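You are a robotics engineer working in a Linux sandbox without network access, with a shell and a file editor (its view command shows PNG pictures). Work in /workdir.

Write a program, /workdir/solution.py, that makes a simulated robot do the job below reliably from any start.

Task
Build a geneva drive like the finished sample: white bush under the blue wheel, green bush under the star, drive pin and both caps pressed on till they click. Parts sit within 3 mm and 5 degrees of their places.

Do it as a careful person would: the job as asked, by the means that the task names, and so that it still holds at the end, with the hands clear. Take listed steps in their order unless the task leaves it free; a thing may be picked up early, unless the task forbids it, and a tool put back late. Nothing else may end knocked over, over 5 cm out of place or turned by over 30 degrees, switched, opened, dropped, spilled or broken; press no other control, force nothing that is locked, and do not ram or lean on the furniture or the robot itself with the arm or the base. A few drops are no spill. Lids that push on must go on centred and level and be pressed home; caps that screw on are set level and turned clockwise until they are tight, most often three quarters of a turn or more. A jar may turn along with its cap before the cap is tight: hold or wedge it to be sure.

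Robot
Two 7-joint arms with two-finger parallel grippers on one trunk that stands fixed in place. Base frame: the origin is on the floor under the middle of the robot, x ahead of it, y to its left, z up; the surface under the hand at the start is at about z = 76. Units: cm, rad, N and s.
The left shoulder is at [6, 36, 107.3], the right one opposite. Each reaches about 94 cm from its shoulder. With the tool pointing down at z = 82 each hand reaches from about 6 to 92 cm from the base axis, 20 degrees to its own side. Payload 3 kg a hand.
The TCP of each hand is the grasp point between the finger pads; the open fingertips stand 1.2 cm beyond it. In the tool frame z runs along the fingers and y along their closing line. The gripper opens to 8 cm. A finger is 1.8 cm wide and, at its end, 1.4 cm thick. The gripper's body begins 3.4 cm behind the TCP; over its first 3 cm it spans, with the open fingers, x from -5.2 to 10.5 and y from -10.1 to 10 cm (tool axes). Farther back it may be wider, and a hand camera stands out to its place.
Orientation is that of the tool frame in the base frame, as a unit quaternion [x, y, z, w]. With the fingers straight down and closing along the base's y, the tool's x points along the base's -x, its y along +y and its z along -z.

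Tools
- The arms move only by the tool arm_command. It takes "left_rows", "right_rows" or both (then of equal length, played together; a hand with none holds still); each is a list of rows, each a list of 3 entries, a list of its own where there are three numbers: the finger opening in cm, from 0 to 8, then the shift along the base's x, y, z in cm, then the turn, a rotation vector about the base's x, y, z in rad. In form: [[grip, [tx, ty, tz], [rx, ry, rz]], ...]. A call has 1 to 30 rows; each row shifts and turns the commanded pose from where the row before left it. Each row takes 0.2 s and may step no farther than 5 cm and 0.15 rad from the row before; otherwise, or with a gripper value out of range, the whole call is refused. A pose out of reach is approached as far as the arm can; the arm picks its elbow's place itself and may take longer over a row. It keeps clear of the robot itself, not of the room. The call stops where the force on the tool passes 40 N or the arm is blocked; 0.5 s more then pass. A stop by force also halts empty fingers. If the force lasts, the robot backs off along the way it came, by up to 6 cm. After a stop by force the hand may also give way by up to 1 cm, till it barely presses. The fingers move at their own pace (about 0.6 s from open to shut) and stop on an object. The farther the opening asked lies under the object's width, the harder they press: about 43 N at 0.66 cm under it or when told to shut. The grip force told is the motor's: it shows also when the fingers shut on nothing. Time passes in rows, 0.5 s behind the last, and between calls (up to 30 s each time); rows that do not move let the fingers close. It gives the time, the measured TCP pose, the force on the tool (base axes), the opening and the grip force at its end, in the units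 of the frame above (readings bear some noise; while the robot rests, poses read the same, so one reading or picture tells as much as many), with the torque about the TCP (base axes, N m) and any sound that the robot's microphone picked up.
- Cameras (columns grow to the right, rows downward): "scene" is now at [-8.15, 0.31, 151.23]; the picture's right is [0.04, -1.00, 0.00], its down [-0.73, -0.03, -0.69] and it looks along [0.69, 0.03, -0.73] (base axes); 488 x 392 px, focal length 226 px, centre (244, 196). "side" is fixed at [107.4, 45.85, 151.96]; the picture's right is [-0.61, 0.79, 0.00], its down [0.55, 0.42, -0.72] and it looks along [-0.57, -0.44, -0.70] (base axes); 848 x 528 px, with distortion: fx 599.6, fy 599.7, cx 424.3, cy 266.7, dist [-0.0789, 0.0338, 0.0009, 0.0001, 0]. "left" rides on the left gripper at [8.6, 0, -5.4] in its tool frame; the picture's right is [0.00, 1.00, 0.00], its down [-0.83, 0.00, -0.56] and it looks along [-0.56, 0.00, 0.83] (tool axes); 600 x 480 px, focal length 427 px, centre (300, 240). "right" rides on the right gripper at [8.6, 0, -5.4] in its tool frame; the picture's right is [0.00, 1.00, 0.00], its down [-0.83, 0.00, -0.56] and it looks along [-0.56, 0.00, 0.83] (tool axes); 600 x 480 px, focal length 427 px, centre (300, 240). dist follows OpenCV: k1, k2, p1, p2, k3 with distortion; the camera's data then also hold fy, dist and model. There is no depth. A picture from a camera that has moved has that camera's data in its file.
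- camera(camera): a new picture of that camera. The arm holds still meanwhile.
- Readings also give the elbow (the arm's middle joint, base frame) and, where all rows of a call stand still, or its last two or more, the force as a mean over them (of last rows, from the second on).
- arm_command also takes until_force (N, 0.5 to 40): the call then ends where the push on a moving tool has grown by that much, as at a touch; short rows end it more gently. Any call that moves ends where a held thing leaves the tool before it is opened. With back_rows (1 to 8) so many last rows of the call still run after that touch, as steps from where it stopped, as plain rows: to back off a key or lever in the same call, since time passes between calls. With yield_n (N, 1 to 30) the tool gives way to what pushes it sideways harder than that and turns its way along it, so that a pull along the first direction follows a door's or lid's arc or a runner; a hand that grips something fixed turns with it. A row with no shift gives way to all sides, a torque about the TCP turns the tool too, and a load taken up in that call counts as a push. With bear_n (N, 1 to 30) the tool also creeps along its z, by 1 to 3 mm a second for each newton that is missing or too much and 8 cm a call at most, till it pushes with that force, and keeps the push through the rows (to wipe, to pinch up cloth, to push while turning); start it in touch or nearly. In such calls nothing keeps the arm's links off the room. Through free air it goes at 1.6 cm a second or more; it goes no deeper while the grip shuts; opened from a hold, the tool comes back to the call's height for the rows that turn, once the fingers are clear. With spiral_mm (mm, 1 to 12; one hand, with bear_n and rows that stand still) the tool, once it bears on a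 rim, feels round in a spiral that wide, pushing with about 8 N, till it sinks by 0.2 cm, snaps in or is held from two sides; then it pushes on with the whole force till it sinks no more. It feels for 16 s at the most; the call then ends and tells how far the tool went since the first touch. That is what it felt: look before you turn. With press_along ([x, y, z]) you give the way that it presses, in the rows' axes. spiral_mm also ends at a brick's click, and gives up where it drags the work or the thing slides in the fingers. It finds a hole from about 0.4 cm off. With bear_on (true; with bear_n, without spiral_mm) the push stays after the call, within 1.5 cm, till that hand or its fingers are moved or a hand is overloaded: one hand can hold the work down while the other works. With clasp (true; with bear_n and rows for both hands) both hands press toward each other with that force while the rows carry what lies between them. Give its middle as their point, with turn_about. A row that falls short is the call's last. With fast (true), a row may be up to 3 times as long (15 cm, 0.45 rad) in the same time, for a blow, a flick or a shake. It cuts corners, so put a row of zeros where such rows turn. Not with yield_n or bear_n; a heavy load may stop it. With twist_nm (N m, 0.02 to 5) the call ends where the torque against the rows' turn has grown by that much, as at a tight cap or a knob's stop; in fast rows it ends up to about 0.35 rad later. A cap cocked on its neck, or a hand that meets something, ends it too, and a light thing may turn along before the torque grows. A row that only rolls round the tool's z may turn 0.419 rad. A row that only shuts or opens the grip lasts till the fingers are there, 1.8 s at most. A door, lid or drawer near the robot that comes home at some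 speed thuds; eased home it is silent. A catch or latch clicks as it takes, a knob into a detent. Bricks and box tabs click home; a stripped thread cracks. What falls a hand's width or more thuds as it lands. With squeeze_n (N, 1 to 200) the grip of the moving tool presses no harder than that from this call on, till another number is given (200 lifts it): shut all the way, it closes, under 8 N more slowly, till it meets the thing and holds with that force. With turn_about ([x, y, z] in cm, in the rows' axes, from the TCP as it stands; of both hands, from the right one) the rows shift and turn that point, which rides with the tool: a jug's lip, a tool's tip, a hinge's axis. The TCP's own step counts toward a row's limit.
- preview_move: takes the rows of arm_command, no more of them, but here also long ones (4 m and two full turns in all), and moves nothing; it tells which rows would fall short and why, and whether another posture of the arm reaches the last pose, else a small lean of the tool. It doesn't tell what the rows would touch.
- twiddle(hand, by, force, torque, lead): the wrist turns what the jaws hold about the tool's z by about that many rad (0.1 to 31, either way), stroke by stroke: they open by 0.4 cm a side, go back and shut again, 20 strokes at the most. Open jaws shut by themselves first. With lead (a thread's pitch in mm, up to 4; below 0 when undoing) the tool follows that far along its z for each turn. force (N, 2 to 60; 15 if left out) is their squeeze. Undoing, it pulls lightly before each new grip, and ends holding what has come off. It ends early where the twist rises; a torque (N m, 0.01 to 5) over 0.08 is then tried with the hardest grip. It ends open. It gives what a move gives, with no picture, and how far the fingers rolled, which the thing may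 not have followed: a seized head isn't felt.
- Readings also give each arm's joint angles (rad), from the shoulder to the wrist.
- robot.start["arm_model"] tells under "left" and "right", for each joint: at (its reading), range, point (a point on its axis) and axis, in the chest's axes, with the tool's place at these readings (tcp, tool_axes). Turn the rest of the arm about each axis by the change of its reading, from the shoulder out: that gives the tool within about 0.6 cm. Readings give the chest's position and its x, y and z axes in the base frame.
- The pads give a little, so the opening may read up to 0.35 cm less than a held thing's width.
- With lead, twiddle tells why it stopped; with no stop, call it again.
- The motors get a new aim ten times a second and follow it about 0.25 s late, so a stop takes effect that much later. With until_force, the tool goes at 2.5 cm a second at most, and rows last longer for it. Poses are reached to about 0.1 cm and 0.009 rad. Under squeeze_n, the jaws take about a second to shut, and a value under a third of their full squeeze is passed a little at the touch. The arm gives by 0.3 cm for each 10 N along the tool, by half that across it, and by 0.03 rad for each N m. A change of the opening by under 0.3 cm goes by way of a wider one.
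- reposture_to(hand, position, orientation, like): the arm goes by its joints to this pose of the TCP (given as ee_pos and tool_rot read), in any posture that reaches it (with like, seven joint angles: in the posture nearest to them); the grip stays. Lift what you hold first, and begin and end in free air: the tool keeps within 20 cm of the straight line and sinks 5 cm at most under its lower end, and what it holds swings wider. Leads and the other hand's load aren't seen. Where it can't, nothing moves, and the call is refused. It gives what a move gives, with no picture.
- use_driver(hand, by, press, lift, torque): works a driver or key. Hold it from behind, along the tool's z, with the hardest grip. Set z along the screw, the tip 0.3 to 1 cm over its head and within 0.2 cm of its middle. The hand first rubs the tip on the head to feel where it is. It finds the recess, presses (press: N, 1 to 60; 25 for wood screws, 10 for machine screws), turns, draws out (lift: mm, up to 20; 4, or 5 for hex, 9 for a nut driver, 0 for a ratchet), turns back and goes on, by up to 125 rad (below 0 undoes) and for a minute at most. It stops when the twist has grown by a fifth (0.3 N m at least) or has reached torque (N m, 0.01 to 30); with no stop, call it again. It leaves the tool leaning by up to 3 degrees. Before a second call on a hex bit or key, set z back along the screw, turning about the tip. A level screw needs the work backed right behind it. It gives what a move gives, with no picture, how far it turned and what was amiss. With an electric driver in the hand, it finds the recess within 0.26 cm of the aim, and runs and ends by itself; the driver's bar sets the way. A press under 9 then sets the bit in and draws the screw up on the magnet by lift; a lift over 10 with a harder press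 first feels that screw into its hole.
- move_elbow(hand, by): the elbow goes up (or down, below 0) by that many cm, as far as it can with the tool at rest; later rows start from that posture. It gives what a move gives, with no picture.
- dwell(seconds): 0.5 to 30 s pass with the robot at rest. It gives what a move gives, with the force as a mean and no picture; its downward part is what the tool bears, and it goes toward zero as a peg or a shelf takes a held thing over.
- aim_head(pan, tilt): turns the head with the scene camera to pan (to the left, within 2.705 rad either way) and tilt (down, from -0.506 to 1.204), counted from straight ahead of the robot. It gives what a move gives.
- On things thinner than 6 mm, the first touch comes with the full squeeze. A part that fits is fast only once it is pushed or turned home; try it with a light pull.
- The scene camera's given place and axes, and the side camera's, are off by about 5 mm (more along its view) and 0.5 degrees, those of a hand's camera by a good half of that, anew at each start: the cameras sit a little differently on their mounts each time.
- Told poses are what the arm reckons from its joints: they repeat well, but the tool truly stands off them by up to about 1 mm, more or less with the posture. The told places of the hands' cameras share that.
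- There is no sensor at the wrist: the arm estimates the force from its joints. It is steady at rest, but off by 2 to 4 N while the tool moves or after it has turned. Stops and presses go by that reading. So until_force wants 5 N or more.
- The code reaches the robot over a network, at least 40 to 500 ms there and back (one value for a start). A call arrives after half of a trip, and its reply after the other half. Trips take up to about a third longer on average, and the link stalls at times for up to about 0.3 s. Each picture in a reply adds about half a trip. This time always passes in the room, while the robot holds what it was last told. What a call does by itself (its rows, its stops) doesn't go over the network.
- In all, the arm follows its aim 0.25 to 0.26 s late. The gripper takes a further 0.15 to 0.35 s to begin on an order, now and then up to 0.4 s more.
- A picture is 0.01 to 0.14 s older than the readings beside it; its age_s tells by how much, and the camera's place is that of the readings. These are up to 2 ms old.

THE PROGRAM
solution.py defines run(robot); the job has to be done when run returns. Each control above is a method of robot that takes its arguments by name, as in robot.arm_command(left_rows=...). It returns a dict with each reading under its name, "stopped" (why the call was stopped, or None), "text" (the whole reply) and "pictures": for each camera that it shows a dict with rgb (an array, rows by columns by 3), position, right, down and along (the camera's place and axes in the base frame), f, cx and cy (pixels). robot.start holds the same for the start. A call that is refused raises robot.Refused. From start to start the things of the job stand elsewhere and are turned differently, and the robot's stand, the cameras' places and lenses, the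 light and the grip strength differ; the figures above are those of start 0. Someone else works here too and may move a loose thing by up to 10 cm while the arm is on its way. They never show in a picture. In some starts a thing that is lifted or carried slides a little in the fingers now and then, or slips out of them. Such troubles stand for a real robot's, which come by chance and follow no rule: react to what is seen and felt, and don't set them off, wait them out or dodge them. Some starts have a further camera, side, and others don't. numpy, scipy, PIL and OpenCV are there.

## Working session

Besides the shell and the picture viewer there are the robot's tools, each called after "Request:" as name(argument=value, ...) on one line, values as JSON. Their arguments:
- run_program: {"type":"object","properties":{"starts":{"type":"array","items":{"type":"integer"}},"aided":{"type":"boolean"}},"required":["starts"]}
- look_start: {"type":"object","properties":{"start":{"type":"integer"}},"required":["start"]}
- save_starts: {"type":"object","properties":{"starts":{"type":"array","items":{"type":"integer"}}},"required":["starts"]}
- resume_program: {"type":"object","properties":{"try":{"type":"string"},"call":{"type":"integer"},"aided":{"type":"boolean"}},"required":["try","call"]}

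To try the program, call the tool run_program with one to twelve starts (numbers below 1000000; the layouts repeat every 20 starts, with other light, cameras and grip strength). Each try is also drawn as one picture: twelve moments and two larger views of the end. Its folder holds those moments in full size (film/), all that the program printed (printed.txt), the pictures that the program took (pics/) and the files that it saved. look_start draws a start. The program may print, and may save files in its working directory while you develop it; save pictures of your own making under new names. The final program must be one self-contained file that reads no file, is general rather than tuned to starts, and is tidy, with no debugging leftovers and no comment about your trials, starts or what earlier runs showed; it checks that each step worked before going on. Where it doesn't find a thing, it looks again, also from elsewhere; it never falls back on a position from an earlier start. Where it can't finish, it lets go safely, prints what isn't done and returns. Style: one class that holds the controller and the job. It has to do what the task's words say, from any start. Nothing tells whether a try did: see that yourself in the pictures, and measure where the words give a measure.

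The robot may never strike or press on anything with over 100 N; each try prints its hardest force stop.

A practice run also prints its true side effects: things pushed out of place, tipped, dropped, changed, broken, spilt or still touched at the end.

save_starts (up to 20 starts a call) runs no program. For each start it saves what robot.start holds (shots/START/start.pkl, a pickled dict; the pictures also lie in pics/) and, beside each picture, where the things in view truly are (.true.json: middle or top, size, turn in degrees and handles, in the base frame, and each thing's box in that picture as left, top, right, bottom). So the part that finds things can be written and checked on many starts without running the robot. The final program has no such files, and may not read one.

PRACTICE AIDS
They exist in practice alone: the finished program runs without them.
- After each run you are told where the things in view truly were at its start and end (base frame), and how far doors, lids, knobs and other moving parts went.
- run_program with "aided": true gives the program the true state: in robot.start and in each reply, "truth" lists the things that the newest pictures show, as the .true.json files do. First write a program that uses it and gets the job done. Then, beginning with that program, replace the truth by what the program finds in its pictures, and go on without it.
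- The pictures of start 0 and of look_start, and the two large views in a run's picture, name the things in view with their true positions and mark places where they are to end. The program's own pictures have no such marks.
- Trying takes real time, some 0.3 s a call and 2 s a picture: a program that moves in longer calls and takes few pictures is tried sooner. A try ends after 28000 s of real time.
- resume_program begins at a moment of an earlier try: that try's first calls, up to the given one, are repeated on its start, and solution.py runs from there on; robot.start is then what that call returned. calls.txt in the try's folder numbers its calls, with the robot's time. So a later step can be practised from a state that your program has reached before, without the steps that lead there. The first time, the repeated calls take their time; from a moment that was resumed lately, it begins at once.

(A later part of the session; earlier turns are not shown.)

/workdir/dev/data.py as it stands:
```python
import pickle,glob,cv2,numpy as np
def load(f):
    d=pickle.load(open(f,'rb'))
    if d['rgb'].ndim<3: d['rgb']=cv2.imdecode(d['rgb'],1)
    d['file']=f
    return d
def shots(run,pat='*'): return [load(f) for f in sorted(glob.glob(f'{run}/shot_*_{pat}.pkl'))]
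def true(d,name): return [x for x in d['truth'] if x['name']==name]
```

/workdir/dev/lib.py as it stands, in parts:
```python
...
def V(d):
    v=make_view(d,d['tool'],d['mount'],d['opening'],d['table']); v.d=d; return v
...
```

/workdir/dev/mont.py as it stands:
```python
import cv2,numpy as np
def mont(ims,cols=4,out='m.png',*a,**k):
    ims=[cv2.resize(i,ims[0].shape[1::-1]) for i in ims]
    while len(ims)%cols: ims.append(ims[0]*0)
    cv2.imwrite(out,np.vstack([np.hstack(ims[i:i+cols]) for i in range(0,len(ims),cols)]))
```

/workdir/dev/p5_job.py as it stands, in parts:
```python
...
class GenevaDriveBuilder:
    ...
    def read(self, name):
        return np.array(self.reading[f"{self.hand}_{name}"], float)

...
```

Request:
run_program(starts=[408])

```text
start 408: the program ran to its end; ended at 421 s after 216 calls; force stops 0; side effects: none; picture: runs/032_start408/film.png
truly, at the start (base frame, cm): short bush middle [46.4, 33.2, 76.5], turned 74.0 degrees; long bush middle [56.2, 37.2, 77.0], turned 29.0 degrees; drive wheel middle [38.3, -10.0, 77.5], turned 145.0 degrees; star wheel middle [56.9, -10.1, 77.0], turned -112.0 degrees; drive pin middle [59.6, 26.9, 78.2], turned 120.0 degrees; shaft cap middle [41.1, 1.3, 76.7], turned 136.0 degrees; shaft cap middle [48.4, 27.2, 76.7], turned -127.0 degrees; geneva drive board middle [55.0, 12.0, 79.5], turned -90.0 degrees; model carrier middle [77.1, 15.2, 80.5], turned -91.0 degrees; misprinted bracket middle [88.5, 14.0, 78.4], turned -90.0 degrees; pin rest middle [61.0, 32.0, 76.7], turned -90.0 degrees; printed hatch middle [90.8, 8.5, 78.4], turned -90.0 degrees; hardboard base middle [87.5, 17.0, 76.9], turned -90.0 degrees; finished geneva sample middle [55.5, 52.0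, 79.8], turned -90.0 degrees; brake lever middle [76.0, 43.6, 90.0], turned to 0.0 degrees (shut 0.0, open -35.0); model railcar middle [92.3, -16.8, 80.2], turned -93.0 degrees
truly, at the end (base frame, cm): short bush middle [55.9, 16.5, 78.6], turned 55.0 degrees; long bush middle [55.9, 9.5, 79.1], turned -92.0 degrees; drive wheel middle [55.9, 16.5, 80.5], turned 88.0 degrees; star wheel middle [55.9, 9.5, 81.0], turned -91.0 degrees; drive pin middle [56.0, 20.0, 81.4], turned 110.0 degrees; shaft cap middle [55.9, 9.5, 82.9], turned 126.0 degrees; shaft cap middle [55.9, 16.5, 82.9], turned -149.0 degrees; finished geneva sample middle [55.5, 52.0, 79.8], turned -90.0 degrees; pin rest middle [61.0, 32.0, 76.7], turned -90.0 degrees; brake lever middle [76.0, 43.6, 90.0], turned to 0.0 degrees (shut 0.0, open -35.0); geneva drive board middle [55.1, 12.0, 79.5], turned -90.0 degrees
truly, parts that move: brake lever turns from 0 (shut) to -35 (open) degrees: 0 at the start, 0 to 0 on the way, 0 at the end; hand wheel turns from 0 (shut) to 360 (open) degrees: -0 at the start, -0 to -0 on the way, -0 at the end
```

```bash
cd /workdir/dev && cat reg3.py; echo ------; cat reg4.py; echo ------; cat t25.py; echo -----; cat seq.py; cat short.sh; cat montage.py
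```

```text
# marks of hover checks and seat checks on all stored pictures
from reg2 import *
def job(f):
    d=load(f); b,p=builder(d)
    if p is None or p.pose is None: return None
    kind=f[f.index('shot_')+9:-4]; v=V(d); old=p.pose
    if kind=='pick':
        if d['opening']<p.width+.5 or 3.9<d['opening']<4.6: return None
        b.opening=d['opening']; b.search=lambda *a:None
        b.is_as_planned(p,Record(grasp=frame(UP*30)@DOWN),v); r=norm((p.pose-old)[:3,3])
    else: r=b.find_on_seat(p,[v])
    L=likeness([v],p,p.pose,b.others(p))
    e=min([norm(placed(p.pose,UP*p.height/2)-x['centre']) for x in true(d,TN[p.name])]+[99]) if d['truth'] else -1
    return f[8:-4],kind,p.name[-5:] if 'cap' in p.name else p.name,L,r,e
if __name__=='__main__':
    F=[f for k in ('pick','check_seat') for f in sorted(glob.glob('../runs/%s/shot_*_%s.pkl'%(sys.argv[1],k)))]
    Rs=[r for r in mp.Pool().map(job,F,4) if r]; G=collections.defaultdict(list)
    for r in Rs:
        if r[3]>.35 and r[5]<.3: G[r[1:3]].append(r[3:])
        if (r[3]<.56 and r[5]<.3) or (r[3]>.25 and r[5]>.3): print('%s %s %s L%.2f r%.2f e%.2f'%(r[0],'',*r[2:]))
    for k in sorted(G): a=np.array(G[k]); print(k,len(a),'L min %.2f 5%% %.2f med %.2f; err med %.2f'%(a[:,0].min(),np.percentile(a[:,0],5),np.median(a[:,0]),np.median(a[a[:,2]>=0,2])))
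------
from reg2 import *
def job(rd):
    F=sorted(glob.glob(rd+'/shot_*_pick.pkl')); S=sorted(glob.glob(rd+'/shot_*_survey.pkl'))
    if not F or not S: return []
    d0=load(F[0]); P=world(d0); M={}
    for f in S: d=load(f); M[d['hand']]=d['mount']
    out=[]
    for f in S:
        d=load(f); d['mount']=M[d['hand']]; d['table']=d0['table']; v=V(d)
        for p in (P[0],P[2],P[4],P[5]):
            q=p.pose
            if trace(v,p.shape,q).share<.99: continue
            p.pose=None; fs=find_standing(v,p,d0['table']); p.pose=q
            good=[likeness([v],p,x) for x in fs if norm((x-q)[:2,3])<.6]
            bad=[np.round(x[:2,3]) for x in fs if norm((x-q)[:2,3])>.6 and p in P[:3:2]] if 0 else [(np.round(x[:2,3]),round(likeness([v],p,x),2)) for x in fs if norm((x-q)[:2,3])>.6 and 'bush' in p.name]
            out.append((f[8:-11],p.name,max(good+[0]),bad))
    return out
if __name__=='__main__':
    Rs=sum(mp.Pool().map(job,sorted(glob.glob('../runs/'+sys.argv[1])),1),[]); G=collections.defaultdict(list)
    for r in Rs:
        G[r[1]].append(r[2])
        if r[2]<.56 or r[3]: print(r[0],r[1],round(r[2],2),r[3])
    for k,a in G.items(): print(k,len(a),np.round(np.percentile(a,[0,5,25,50]),2))
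------
import sys,pickle,glob,json; sys.path.insert(0,'/tmp')
from sol import *
np.set_printoptions(precision=2,suppress=True)
told=np.eye(4); told[:3,:3]=np.transpose([[0,1,0],unit(np.array([-.826,0,-.564])),unit(np.array([-.564,0,.826]))]); told[:3,3]=[8.6,0,-5.4]
M={h:told.copy() for h in SIDE}
def V(f):
    d=json.load(open(f[:-3]+'json')); d['rgb']=cv2.imread(f)[...,::-1]
    cam=frame(d['position'],Rotation.from_matrix(np.transpose([d[n] for n in('right','down','along')])).as_rotvec())
    return make_view(d,cam@inv(told),M[f.split('_')[-1][:-4]],8,76.)
vs=[V(f) for f in sorted(glob.glob('/workdir/runs/031_start408/pics/*.png')) if '/000_' not in f]
b=frame((55,12,78))
print(calibrate(vs[1:7],b)[1],calibrate(vs[8:14],b)[1])
p=parts_in_order()[0]; true=frame((46.4,33.2,76))
for i in (14,15):
    q=refine([vs[i]],p.shape,slid_to_fit(vs[i],p,true,.6)[1],[.5,.5,.01,1e-4,1e-4,1e-4])
    print(i,'true likeness',likeness([vs[i]],p,q),'edge',edge_mark(vs[i],trace(vs[i],p.shape,q)),'found',[x[:2,3] for x in find_standing(vs[i],p,76.)],'patches',np.array([point_at(vs[i],x,77)[:2] for x in patches(vs[i],p)]).round().tolist())
sh=[Record(shape=SHAFT,pose=b@frame((*xy,0))) for xy in (WHEEL_SHAFT,STAR_SHAFT)]
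q=find_fallen(vs[16:],p,76.,sh)[1]
if q is not None: print('fallen',q[:3,3],tilt_of(q),likeness(vs[16:],p,q,sh),[likeness([v],p,q,sh) for v in vs[16:]])
cv2.imwrite('m.png',np.hstack([cv2.resize(255*v.masks['cream'],(300,240)) for v in vs[14:]]))
if q is not None:
    print([round(trace(v,p.shape,q).share,2) for v in vs[16:]]); ims=[]
    for v in vs[16:]:
        im=(np.exp(v.tone)-25).clip(0,255).astype(np.uint8)[...,::-1].copy()
        for x in trace(v,p.shape,q).pixels: cv2.circle(im,tuple(int(t) for t in x),1,(0,0,255),-1)
        ims.append(cv2.resize(im,(400,320),interpolation=cv2.INTER_AREA))
    cv2.imwrite('m.png',np.hstack(ims))
-----
import sys
for run in sys.argv[1:]:
    L=[l.split() for l in open(f'/workdir/runs/{run}/calls.txt') if l[0].isdigit()]
    print(run,''.join({'arm_command':'a','camera':'C%s '%l[0],'preview_move':'p','move_elbow':'e','reposture_to':'R'}[l[3]]+('!' if len(l)>4 else '') for l in L[50:]))
#!/bin/bash
# condensed log: from a DROP/trouble to the next good seat
grep -v -E "^cal|^   [a-z]|turn_crank|inspect|set_down|insert True|check_hold True" $1/log.txt | sed -e 's/  */ /g; s/row [0-9]* ([a-z]* hand): the force on the tool changed.*//; s/{.until_force.: \([0-9.]*\)}/uf\1/' | awk '/DROP|search|False|push_home|Trace|left the tool|REPOS|spiral/{p=1} p{ if ($1=="preview") {n++; if(n>1) next} else n=0; print} /find_on_seat 0/{p=0}' | cut -c1-${2:-140}
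import sys,glob,cv2,numpy as np
run,a,b=sys.argv[1],int(sys.argv[2]),int(sys.argv[3]); out=sys.argv[4]
fs=sorted(f for f in glob.glob(f'/workdir/runs/{run}/pics/*.png') if '/000_' not in f)
cams=[l.split() for l in open(f'/workdir/runs/{run}/calls.txt') if l.strip().endswith('camera')]
print(len(fs),len(cams),[f.split('/')[-1] for f in fs[:3]])
ims=[]
for i,f in list(enumerate(fs))[a:b]:
    im=cv2.resize(cv2.imread(f),(160,128),interpolation=cv2.INTER_AREA)
    cv2.putText(im,f'{i} '+f.split('/')[-1][:5],(2,12),0,.4,(0,255,0),1); ims.append(im)
while len(ims)%10: ims.append(ims[0]*0)
cv2.imwrite(out,np.vstack([np.hstack(ims[i:i+10]) for i in range(0,len(ims),10)]))
```

```bash
cd /workdir/dev && bash short.sh /workdir/runs/032_start408 170 | head -70
```

```text
 #78 t144 l pick False [ 39.93 -17.7 76.03] t0 y143.5 L [0.25, 0.83]
 #79 t144 l way_to_seat blue wheel cpu15 l 0.5 leans 0.00 0.00 goal t0 drop 0 w1.6 L []
 #88 t163 l pick True [ 39.99 -17.59 76.02] t0 y143.3 hold [-0.05 0.02 0.88] w 1.53 f 43 L [0.1, 0.86]
 #98 t182 l find_on_seat 0.04 [55.82 16.48 79.07] t0 y89.6 off [ 0.01 -0. -0.02] L [0.84]
```

```bash
cd /workdir/dev && sed -n 1,40p reg2.py; ls /workdir/runs | tr '\n' ' ' | tail -c 2500; ls /tmp/sol.py
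```

```text
# regression: hover checks, hold checks and seat checks on stored pictures
from lib import *
import sys,multiprocessing as mp,collections
cv2.setNumThreads(1)
class R: start={}
def builder(d):
    b=GenevaDriveBuilder(R); b.hand=d['hand']; b.board=d['board']; b.table=d['table']
    for p,q in zip(b.parts,d['poses']): p.pose=q
    for p in b.parts:
        if p.pose is not None and b.is_seated(p,.4): p.fitted=True
        else: return b,p
    return b,None
def job(f):
    d=load(f); b,p=builder(d)
    if p is None or p.pose is None or d['truth'] is None: return None
    kind=f.split('_',4)[-1][:-4]; kind=f[f.index('shot_')+9:-4]; v=V(d); T=true(d,TN[p.name])
    if kind=='pick':
        if d['opening']<p.width+.5: return None
        b.opening=d['opening']; b.search=lambda *a:None; old=p.pose
        r=b.is_as_planned(p,Record(grasp=frame(UP*30)@DOWN),v); L=likeness([v],p,p.pose,b.others(p)); pose=p.pose
    elif kind=='put_on':
        b.hold=d['hold']; r=b.check_hold(p,v); pose=v.tool@b.hold; L=likeness([v],p,pose)
    else:
        r=b.find_on_seat(p,[v])<.15; pose=p.pose; L=likeness([v],p,pose,b.others(p))
    e=min([norm(placed(pose,UP*p.height/2)-x['centre']) for x in T]+[99])
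    return kind,p.name[-5:]+(' lean' if tilt_of(v.tool@DOWN)>.35 else ''),L,e,'%s %s %s L%.2f %s'%(f[8:-4],p.name,r,L,err(d,p,pose))
if __name__=='__main__':
    F=[f for k in ('pick','put_on','check_seat') for f in sorted(glob.glob('../runs/%s/shot_*_%s.pkl'%(sys.argv[1],k)))]
    Rs=[r for r in mp.Pool().map(job,F,4) if r]; G=collections.defaultdict(list)
    for r in Rs:
        if r[3]<.3: G[r[:2]].append(r[2:4])
        if (r[3]<.3)!=(r[2]>(.35 if r[0]=='put_on' else .5)): print(r[4])
    for k in sorted(G): a=np.array(G[k]); print(k,len(a),'L min %.2f med %.2f; err med %.2f max %.2f'%(a[:,0].min(),np.median(a[:,0]),np.median(a[:,1]),a[:,1].max()))
002_start0 003_start2 004_start0 004_start1 004_start11 004_start17 004_start3 004_start9 005_start4 005_start5 006_start5 007_start17 007_start4 007_start6 007_start7 007_start8 007_start9 008_start10 008_start12 008_start13 008_start14 008_start15 008_start16 009_start10 009_start15 009_start18 009_start19 010_start22 010_start27 011_start100 011_start101 011_start102 011_start103 011_start104 011_start105 011_start106 011_start107 012_start108 012_start109 012_start110 012_start111 012_start112 012_start113 012_start114 012_start115 012_start116 012_start117 012_start118 012_start119 013_start108 014_start40 014_start43 014_start45 014_start48 014_start52 014_start57 015_start45 016_start45 017_start41 017_start44 017_start46 017_start49 017_start51 017_start53 018_start200 018_start201 018_start202 018_start203 018_start204 018_start205 018_start206 018_start207 018_start208 018_start209 019_start210 019_start211 019_start212 019_start213 019_start214 019_start215 019_start216 019_start217 019_start218 019_start219 020_start23 020_start28 020_start36 021_start300 021_start301 021_start302 021_start303 021_start304 021_start305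 021_start306 021_start307 021_start308 021_start309 022_start310 022_start311 022_start312 022_start313 022_start314 022_start315 022_start316 022_start317 022_start318 022_start319 023_start314 023_start315 024_start315 025_start315 026_start314 027_start314 028_start315 029_start314 030_start320 030_start334 030_start335 030_start337 031_start400 031_start402 031_start405 031_start406 031_start408 031_start409 031_start412 031_start414 031_start415 031_start416 031_start417 031_start419 032_start408 /tmp/sol.py
```

```bash
cd /workdir/dev && cat lib.py; for d in /workdir/runs/*; do n=$(ls $d/shot_*_survey.pkl 2>/dev/null | wc -l); [ $n -gt 0 ] && echo -n "$(basename $d) "; done
```

```text
import os,glob
_here=os.path.dirname(os.path.abspath(__file__))
for _f in sorted(glob.glob(_here+'/p[0-9]_*.py')): exec(compile(open(_f).read(),_f,'exec'))
from data import *
from mont import mont
np.set_printoptions(precision=3,suppress=True,linewidth=170)
_a=0.5972
NOM=np.eye(4); NOM[:3,:3]=np.array([[0,1,0],[-np.cos(_a),0,-np.sin(_a)],[-np.sin(_a),0,np.cos(_a)]]).T; NOM[:3,3]=[8.62,0,-5.41]
def view_of(d,mount,mode='b'):
    h=d['hand']; cam=np.eye(4); cam[:3,:3]=Rotation.from_matrix(np.array([d['right'],d['down'],d['along']]).T).as_matrix(); cam[:3,3]=d['position']
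    tool=cam@inv(NOM)
    if mode=='b': tool[:3,3]=d['last'][h+'_ee_pos']
    v=make_view(d,tool,mount,d['last'][h+'_gripper_width'],76.); v.d=d
    return v
def draw(v,items,scale=3,half=None,centre=None):
    im=cv2.resize(v.d['rgb'][...,::-1],None,fx=scale,fy=scale,interpolation=cv2.INTER_CUBIC); allp=[]
    for shape,pose in items:
        e=trace(v,shape,pose); allp.append(e.pixels)
        for u,s in zip(e.pixels,e.weights>.5): cv2.circle(im,tuple(int(a) for a in np.round((u+.5)*scale-.5)),1,(0,255,0) if s else (255,0,255),-1)
    if half:
        P=np.vstack(allp) if len(np.vstack(allp)) else np.array([[300,240]]); c=((P.min(0)+P.max(0))/2*scale).astype(int) if centre is None else (np.array(centre)*scale).astype(int)
        im=cv2.getRectSubPix(im,(2*half,2*half),(float(c[0])+.5,float(c[1])+.5))
    return im

TN = {'white bush':'short bush','blue wheel':'drive wheel','green bush':'long bush','star':'star wheel','drive pin':'drive pin',"wheel's cap":'shaft cap',"star's cap":'shaft cap','pin rest':'pin rest'}
def V(d):
    v=make_view(d,d['tool'],d['mount'],d['opening'],d['table']); v.d=d; return v
def ps(p): return 'None' if p is None else '%s t%.0f y%.1f' % (np.round(p[:3,3],2), np.degrees(tilt_of(p)), np.degrees(yaw_of(p)))
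def world(d):
    P=parts_in_order()
    for p,q in zip(P,d['poses']): p.pose=q
    return P
def err(d,part,pose):
    T=true(d,TN[part.name]) if d['truth'] else []
    if pose is None or not T: return ps(pose)+' TRUE %s'%[(x['centre'],x['tilt']) for x in T]
    c=placed(pose,UP*part.height/2); x=min(T,key=lambda x:norm(c-x['centre']))
    return ps(pose)+' err %s tt%s'%(np.round(c-x['centre'],2),x['tilt'])+(' yerr %.1f'%np.degrees(wrapped(yaw_of(pose)-np.radians(x['yaw']+(30 if part.symmetry<2 else 0)),part.symmetry)) if part.symmetry else '')
004_start0 004_start1 004_start11 004_start17 004_start3 004_start9 005_start4 005_start5 007_start17 007_start4 007_start6 007_start7 007_start8 007_start9 008_start10 008_start12 008_start13 008_start14 008_start15 008_start16 009_start10 009_start15 009_start18 009_start19 010_start22 010_start27 011_start100 011_start101 011_start102 011_start103 011_start104 011_start105 011_start106 011_start107 012_start108 012_start109 012_start110 012_start111 012_start112 012_start113 012_start114 012_start115 012_start116 012_start117 012_start118 012_start119 013_start108 014_start40 014_start43 014_start45 014_start48 014_start52 014_start57 015_start45 016_start45 017_start41 017_start44 017_start46 017_start49 017_start51 017_start53 018_start200 018_start201 018_start202 018_start203 018_start204 018_start205 018_start206 018_start207 018_start208 018_start209 019_start210 019_start211 019_start212 019_start213 019_start214 019_start215 019_start216 019_start217 019_start218 019_start219 020_start23 020_start28 020_start36 023_start314 023_start315 030_start320 030_start334 030_start335 030_start337 032_start408 
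```

```bash
cd /workdir/dev && export OMP_NUM_THREADS=1 OPENBLAS_NUM_THREADS=1 && python - <<'E'
s=open('lib.py').read()
if 'GAIN' not in s:
    s=s.replace("def V(d):\n","def V(d):\n    g=float(os.environ.get('GAIN',1))\n    if g!=1 and not d.get('gained'): d['rgb']=np.clip(d['rgb']*g,0,255).astype(np.uint8); d['gained']=1\n")
    open('lib.py','w').write(s)
E
for g in 1 1.25 0.6; do echo GAIN $g; GAIN=$g timeout 180 python reg4.py '01[89]_*' | cut -c1-170 | tail -25; done
```

```text
GAIN 1
white bush 46 [0.64 0.72 0.79 0.83]
green bush 46 [0.83 0.86 0.87 0.89]
wheel's cap 52 [0.75 0.77 0.84 0.85]
drive pin 41 [0.74 0.78 0.87 0.91]
GAIN 1.25
018_start209/shot_005 wheel's cap 0.56 []
019_start213/shot_005 white bush 0 []
019_start213/shot_005 wheel's cap 0 []
019_start213/shot_028 white bush 0 []
019_start215/shot_053 white bush 0 []
019_start219/shot_054 white bush 0.73 [(array([31., 21.]), np.float64(0.53))]
white bush 46 [0.   0.16 0.73 0.83]
green bush 46 [0.83 0.86 0.88 0.89]
wheel's cap 52 [0.   0.64 0.79 0.85]
drive pin 41 [0.74 0.78 0.86 0.91]
GAIN 0.6
white bush 46 [0.65 0.73 0.79 0.83]
green bush 46 [0.83 0.85 0.87 0.89]
wheel's cap 52 [0.76 0.79 0.84 0.86]
drive pin 41 [0.75 0.78 0.86 0.91]
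```

Request:
save_starts(starts=[1000,1001,1002,1003,1004,1005,1006,1007,1008,1009,1010,1011,1012,1013,1014,1015,1016,1017,1018,1019])

```text
shots/1000: start.pkl, pics/000_scene.true.json, pics/000_right.true.json, pics/000_left.true.json, pics/000_side.true.json
shots/1001: start.pkl, pics/000_scene.true.json, pics/000_right.true.json, pics/000_left.true.json, pics/000_side.true.json
shots/1002: start.pkl, pics/000_scene.true.json, pics/000_right.true.json, pics/000_left.true.json, pics/000_side.true.json
shots/1003: start.pkl, pics/000_scene.true.json, pics/000_right.true.json, pics/000_left.true.json, pics/000_side.true.json
shots/1004: start.pkl, pics/000_scene.true.json, pics/000_right.true.json, pics/000_left.true.json, pics/000_side.true.json
shots/1005: start.pkl, pics/000_scene.true.json, pics/000_right.true.json, pics/000_left.true.json, pics/000_side.true.json
shots/1006: start.pkl, pics/000_scene.true.json, pics/000_right.true.json, pics/000_left.true.json, pics/000_side.true.json
shots/1007: start.pkl, pics/000_scene.true.json, pics/000_right.true.json, pics/000_left.true.json, pics/000_side.true.json
shots/1008: start.pkl, pics/000_scene.true.json, pics/000_right.true.json, pics/000_left.true.json, pics/000_side.true.json
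shots/1009: start.pkl, pics/000_scene.true.json, pics/000_right.true.json, pics/000_left.true.json, pics/000_side.true.json
shots/1010: start.pkl, pics/000_scene.true.json, pics/000_right.true.json, pics/000_left.true.json, pics/000_side.true.json
shots/1011: start.pkl, pics/000_scene.true.json, pics/000_right.true.json, pics/000_left.true.json, pics/000_side.true.json
shots/1012: start.pkl, pics/000_scene.true.json, pics/000_right.true.json, pics/000_left.true.json, pics/000_side.true.json
shots/1013: start.pkl, pics/000_scene.true.json, pics/000_right.true.json, pics/000_left.true.json, pics/000_side.true.json
shots/1014: start.pkl, pics/000_scene.true.json, pics/000_right.true.json, pics/000_left.true.json, pics/000_side.true.json
shots/1015: start.pkl, pics/000_scene.true.json, pics/000_right.true.json, pics/000_left.true.json, pics/000_side.true.json
shots/1016: start.pkl, pics/000_scene.true.json, pics/000_right.true.json, pics/000_left.true.json, pics/000_side.true.json
shots/1017: start.pkl, pics/000_scene.true.json, pics/000_right.true.json, pics/000_left.true.json, pics/000_side.true.json
shots/1018: start.pkl, pics/000_scene.true.json, pics/000_right.true.json, pics/000_left.true.json, pics/000_side.true.json
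shots/1019: start.pkl, pics/000_scene.true.json, pics/000_right.true.json, pics/000_left.true.json, pics/000_side.true.json
```

Request:
save_starts(starts=[1020,1021,1022,1023,1024,1025,1026,1027,1028,1029,1030,1031,1032,1033,1034,1035,1036,1037,1038,1039])

```text
shots/1020: start.pkl, pics/000_scene.true.json, pics/000_right.true.json, pics/000_left.true.json, pics/000_side.true.json
shots/1021: start.pkl, pics/000_scene.true.json, pics/000_right.true.json, pics/000_left.true.json, pics/000_side.true.json
shots/1022: start.pkl, pics/000_scene.true.json, pics/000_right.true.json, pics/000_left.true.json, pics/000_side.true.json
shots/1023: start.pkl, pics/000_scene.true.json, pics/000_right.true.json, pics/000_left.true.json, pics/000_side.true.json
shots/1024: start.pkl, pics/000_scene.true.json, pics/000_right.true.json, pics/000_left.true.json, pics/000_side.true.json
shots/1025: start.pkl, pics/000_scene.true.json, pics/000_right.true.json, pics/000_left.true.json, pics/000_side.true.json
shots/1026: start.pkl, pics/000_scene.true.json, pics/000_right.true.json, pics/000_left.true.json, pics/000_side.true.json
shots/1027: start.pkl, pics/000_scene.true.json, pics/000_right.true.json, pics/000_left.true.json, pics/000_side.true.json
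shots/1028: start.pkl, pics/000_scene.true.json, pics/000_right.true.json, pics/000_left.true.json, pics/000_side.true.json
shots/1029: start.pkl, pics/000_scene.true.json, pics/000_right.true.json, pics/000_left.true.json, pics/000_side.true.json
shots/1030: start.pkl, pics/000_scene.true.json, pics/000_right.true.json, pics/000_left.true.json, pics/000_side.true.json
shots/1031: start.pkl, pics/000_scene.true.json, pics/000_right.true.json, pics/000_left.true.json, pics/000_side.true.json
shots/1032: start.pkl, pics/000_scene.true.json, pics/000_right.true.json, pics/000_left.true.json, pics/000_side.true.json
shots/1033: start.pkl, pics/000_scene.true.json, pics/000_right.true.json, pics/000_left.true.json, pics/000_side.true.json
shots/1034: start.pkl, pics/000_scene.true.json, pics/000_right.true.json, pics/000_left.true.json, pics/000_side.true.json
shots/1035: start.pkl, pics/000_scene.true.json, pics/000_right.true.json, pics/000_left.true.json, pics/000_side.true.json
shots/1036: start.pkl, pics/000_scene.true.json, pics/000_right.true.json, pics/000_left.true.json, pics/000_side.true.json
shots/1037: start.pkl, pics/000_scene.true.json, pics/000_right.true.json, pics/000_left.true.json, pics/000_side.true.json
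shots/1038: start.pkl, pics/000_scene.true.json, pics/000_right.true.json, pics/000_left.true.json, pics/000_side.true.json
shots/1039: start.pkl, pics/000_scene.true.json, pics/000_right.true.json, pics/000_left.true.json, pics/000_side.true.json
```

Request:
save_starts(starts=[1040,1041,1042,1043,1044,1045,1046,1047,1048,1049,1050,1051,1052,1053,1054,1055,1056,1057,1058,1059])

```text
shots/1040: start.pkl, pics/000_scene.true.json, pics/000_right.true.json, pics/000_left.true.json, pics/000_side.true.json
shots/1041: start.pkl, pics/000_scene.true.json, pics/000_right.true.json, pics/000_left.true.json, pics/000_side.true.json
shots/1042: start.pkl, pics/000_scene.true.json, pics/000_right.true.json, pics/000_left.true.json, pics/000_side.true.json
shots/1043: start.pkl, pics/000_scene.true.json, pics/000_right.true.json, pics/000_left.true.json, pics/000_side.true.json
shots/1044: start.pkl, pics/000_scene.true.json, pics/000_right.true.json, pics/000_left.true.json, pics/000_side.true.json
shots/1045: start.pkl, pics/000_scene.true.json, pics/000_right.true.json, pics/000_left.true.json, pics/000_side.true.json
shots/1046: start.pkl, pics/000_scene.true.json, pics/000_right.true.json, pics/000_left.true.json, pics/000_side.true.json
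shots/1047: start.pkl, pics/000_scene.true.json, pics/000_right.true.json, pics/000_left.true.json, pics/000_side.true.json
shots/1048: start.pkl, pics/000_scene.true.json, pics/000_right.true.json, pics/000_left.true.json, pics/000_side.true.json
shots/1049: start.pkl, pics/000_scene.true.json, pics/000_right.true.json, pics/000_left.true.json, pics/000_side.true.json
shots/1050: start.pkl, pics/000_scene.true.json, pics/000_right.true.json, pics/000_left.true.json, pics/000_side.true.json
shots/1051: start.pkl, pics/000_scene.true.json, pics/000_right.true.json, pics/000_left.true.json, pics/000_side.true.json
shots/1052: start.pkl, pics/000_scene.true.json, pics/000_right.true.json, pics/000_left.true.json, pics/000_side.true.json
shots/1053: start.pkl, pics/000_scene.true.json, pics/000_right.true.json, pics/000_left.true.json, pics/000_side.true.json
shots/1054: start.pkl, pics/000_scene.true.json, pics/000_right.true.json, pics/000_left.true.json, pics/000_side.true.json
shots/1055: start.pkl, pics/000_scene.true.json, pics/000_right.true.json, pics/000_left.true.json, pics/000_side.true.json
shots/1056: start.pkl, pics/000_scene.true.json, pics/000_right.true.json, pics/000_left.true.json, pics/000_side.true.json
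shots/1057: start.pkl, pics/000_scene.true.json, pics/000_right.true.json, pics/000_left.true.json, pics/000_side.true.json
shots/1058: start.pkl, pics/000_scene.true.json, pics/000_right.true.json, pics/000_left.true.json, pics/000_side.true.json
shots/1059: start.pkl, pics/000_scene.true.json, pics/000_right.true.json, pics/000_left.true.json, pics/000_side.true.json
```

Request:
save_starts(starts=[1060,1061,1062,1063,1064,1065,1066,1067,1068,1069,1070,1071,1072,1073,1074,1075,1076,1077,1078,1079])

```text
shots/1060: start.pkl, pics/000_scene.true.json, pics/000_right.true.json, pics/000_left.true.json, pics/000_side.true.json
shots/1061: start.pkl, pics/000_scene.true.json, pics/000_right.true.json, pics/000_left.true.json, pics/000_side.true.json
shots/1062: start.pkl, pics/000_scene.true.json, pics/000_right.true.json, pics/000_left.true.json, pics/000_side.true.json
shots/1063: start.pkl, pics/000_scene.true.json, pics/000_right.true.json, pics/000_left.true.json, pics/000_side.true.json
shots/1064: start.pkl, pics/000_scene.true.json, pics/000_right.true.json, pics/000_left.true.json, pics/000_side.true.json
shots/1065: start.pkl, pics/000_scene.true.json, pics/000_right.true.json, pics/000_left.true.json, pics/000_side.true.json
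shots/1066: start.pkl, pics/000_scene.true.json, pics/000_right.true.json, pics/000_left.true.json, pics/000_side.true.json
shots/1067: start.pkl, pics/000_scene.true.json, pics/000_right.true.json, pics/000_left.true.json, pics/000_side.true.json
shots/1068: start.pkl, pics/000_scene.true.json, pics/000_right.true.json, pics/000_left.true.json, pics/000_side.true.json
shots/1069: start.pkl, pics/000_scene.true.json, pics/000_right.true.json, pics/000_left.true.json, pics/000_side.true.json
shots/1070: start.pkl, pics/000_scene.true.json, pics/000_right.true.json, pics/000_left.true.json, pics/000_side.true.json
shots/1071: start.pkl, pics/000_scene.true.json, pics/000_right.true.json, pics/000_left.true.json, pics/000_side.true.json
shots/1072: start.pkl, pics/000_scene.true.json, pics/000_right.true.json, pics/000_left.true.json, pics/000_side.true.json
shots/1073: start.pkl, pics/000_scene.true.json, pics/000_right.true.json, pics/000_left.true.json, pics/000_side.true.json
shots/1074: start.pkl, pics/000_scene.true.json, pics/000_right.true.json, pics/000_left.true.json, pics/000_side.true.json
shots/1075: start.pkl, pics/000_scene.true.json, pics/000_right.true.json, pics/000_left.true.json, pics/000_side.true.json
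shots/1076: start.pkl, pics/000_scene.true.json, pics/000_right.true.json, pics/000_left.true.json, pics/000_side.true.json
shots/1077: start.pkl, pics/000_scene.true.json, pics/000_right.true.json, pics/000_left.true.json, pics/000_side.true.json
shots/1078: start.pkl, pics/000_scene.true.json, pics/000_right.true.json, pics/000_left.true.json, pics/000_side.true.json
shots/1079: start.pkl, pics/000_scene.true.json, pics/000_right.true.json, pics/000_left.true.json, pics/000_side.true.json
```

```bash
cd /workdir/dev && cat > t26.py <<'E'
import glob,cv2,numpy as np
R=[]
for d in sorted(glob.glob('/workdir/shots/10[0-9][0-9]'))+['/workdir/runs/031_start408','/workdir/runs/019_start213','/workdir/runs/019_start215']:
    for h in ('left','right'):
        im=cv2.imread(f'{d}/pics/000_{h}.png')
        if im is None: print('none',d); continue
        im=im[...,::-1].astype(np.float32); s=cv2.GaussianBlur(im,(0,0),1.5); v=s.max(2)
        px=s.reshape(-1,3); g=px[(np.ptp(px,axis=1)<.3*px.max(1))&(px.max(1)<250)]; c=g.mean(0)/g.mean()
        R.append((d.split('/')[-1][-4:]+h[0],np.percentile(v,75),(v>250).mean(),np.median(abs(im-s))/ (np.median(v)+25)*100,c[0]-c[2],c[1]))
for k,n in enumerate(('p75','sat','noise','warm','green'),1):
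    S=sorted(R,key=lambda r:r[k]); print(n,'med %.2f'%S[len(S)//2][k],' '.join('%s:%.2f'%(r[0],r[k]) for r in S[:4]),'...',' '.join('%s:%.2f'%(r[0],r[k]) for r in S[-10:]))
print([(r[0],np.round(r[1:],2).tolist()) for r in R[-6:]])
E
python t26.py
```

```text
p75 med 200.54 1005l:146.24 1000l:148.97 1044l:155.09 1018l:157.69 ... 1043r:237.49 1034l:238.63 t408l:239.23 1012l:241.46 1070r:242.35 1004r:245.17 t215l:245.37 1061r:250.55 1028r:254.39 t213r:254.54
sat med 0.00 1000l:0.00 1002l:0.00 1004l:0.00 1005l:0.00 ... t408l:0.16 1056l:0.16 1034l:0.17 1070r:0.17 1004r:0.19 1012l:0.21 t215l:0.23 1061r:0.25 1028r:0.33 t213r:0.50
noise med 0.56 t213r:0.28 1014r:0.28 1010r:0.29 1056r:0.29 ... 1006r:0.96 t215r:0.99 1032r:0.99 1049l:1.01 1065l:1.01 1041l:1.01 1045r:1.02 1069l:1.05 1023l:1.08 t408r:1.10
warm med -0.09 1070r:-0.21 1022l:-0.19 1051r:-0.18 1008l:-0.18 ... 1050l:0.01 1029r:0.02 1037r:0.02 1020r:0.03 1020l:0.03 1065l:0.05 1011l:0.05 1004l:0.05 1065r:0.06 1025l:0.07
green med 1.00 1025l:0.98 1042l:0.98 1042r:0.99 1074r:0.99 ... 1019l:1.02 1004r:1.02 1073r:1.02 1011r:1.02 1017l:1.02 1052r:1.02 1004l:1.02 1065r:1.02 1044l:1.02 1015r:1.03
[('t408l', [239.23, 0.16, 0.55, -0.05, 0.99]), ('t408r', [170.1, 0.0, 1.1, -0.14, 0.99]), ('t213l', [220.19, 0.02, 0.51, -0.08, 1.01]), ('t213r', [254.54, 0.5, 0.28, -0.06, 1.0]), ('t215l', [245.37, 0.23, 0.51, -0.12, 1.0]), ('t215r', [218.13, 0.01, 0.99, -0.12, 1.0])]
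```

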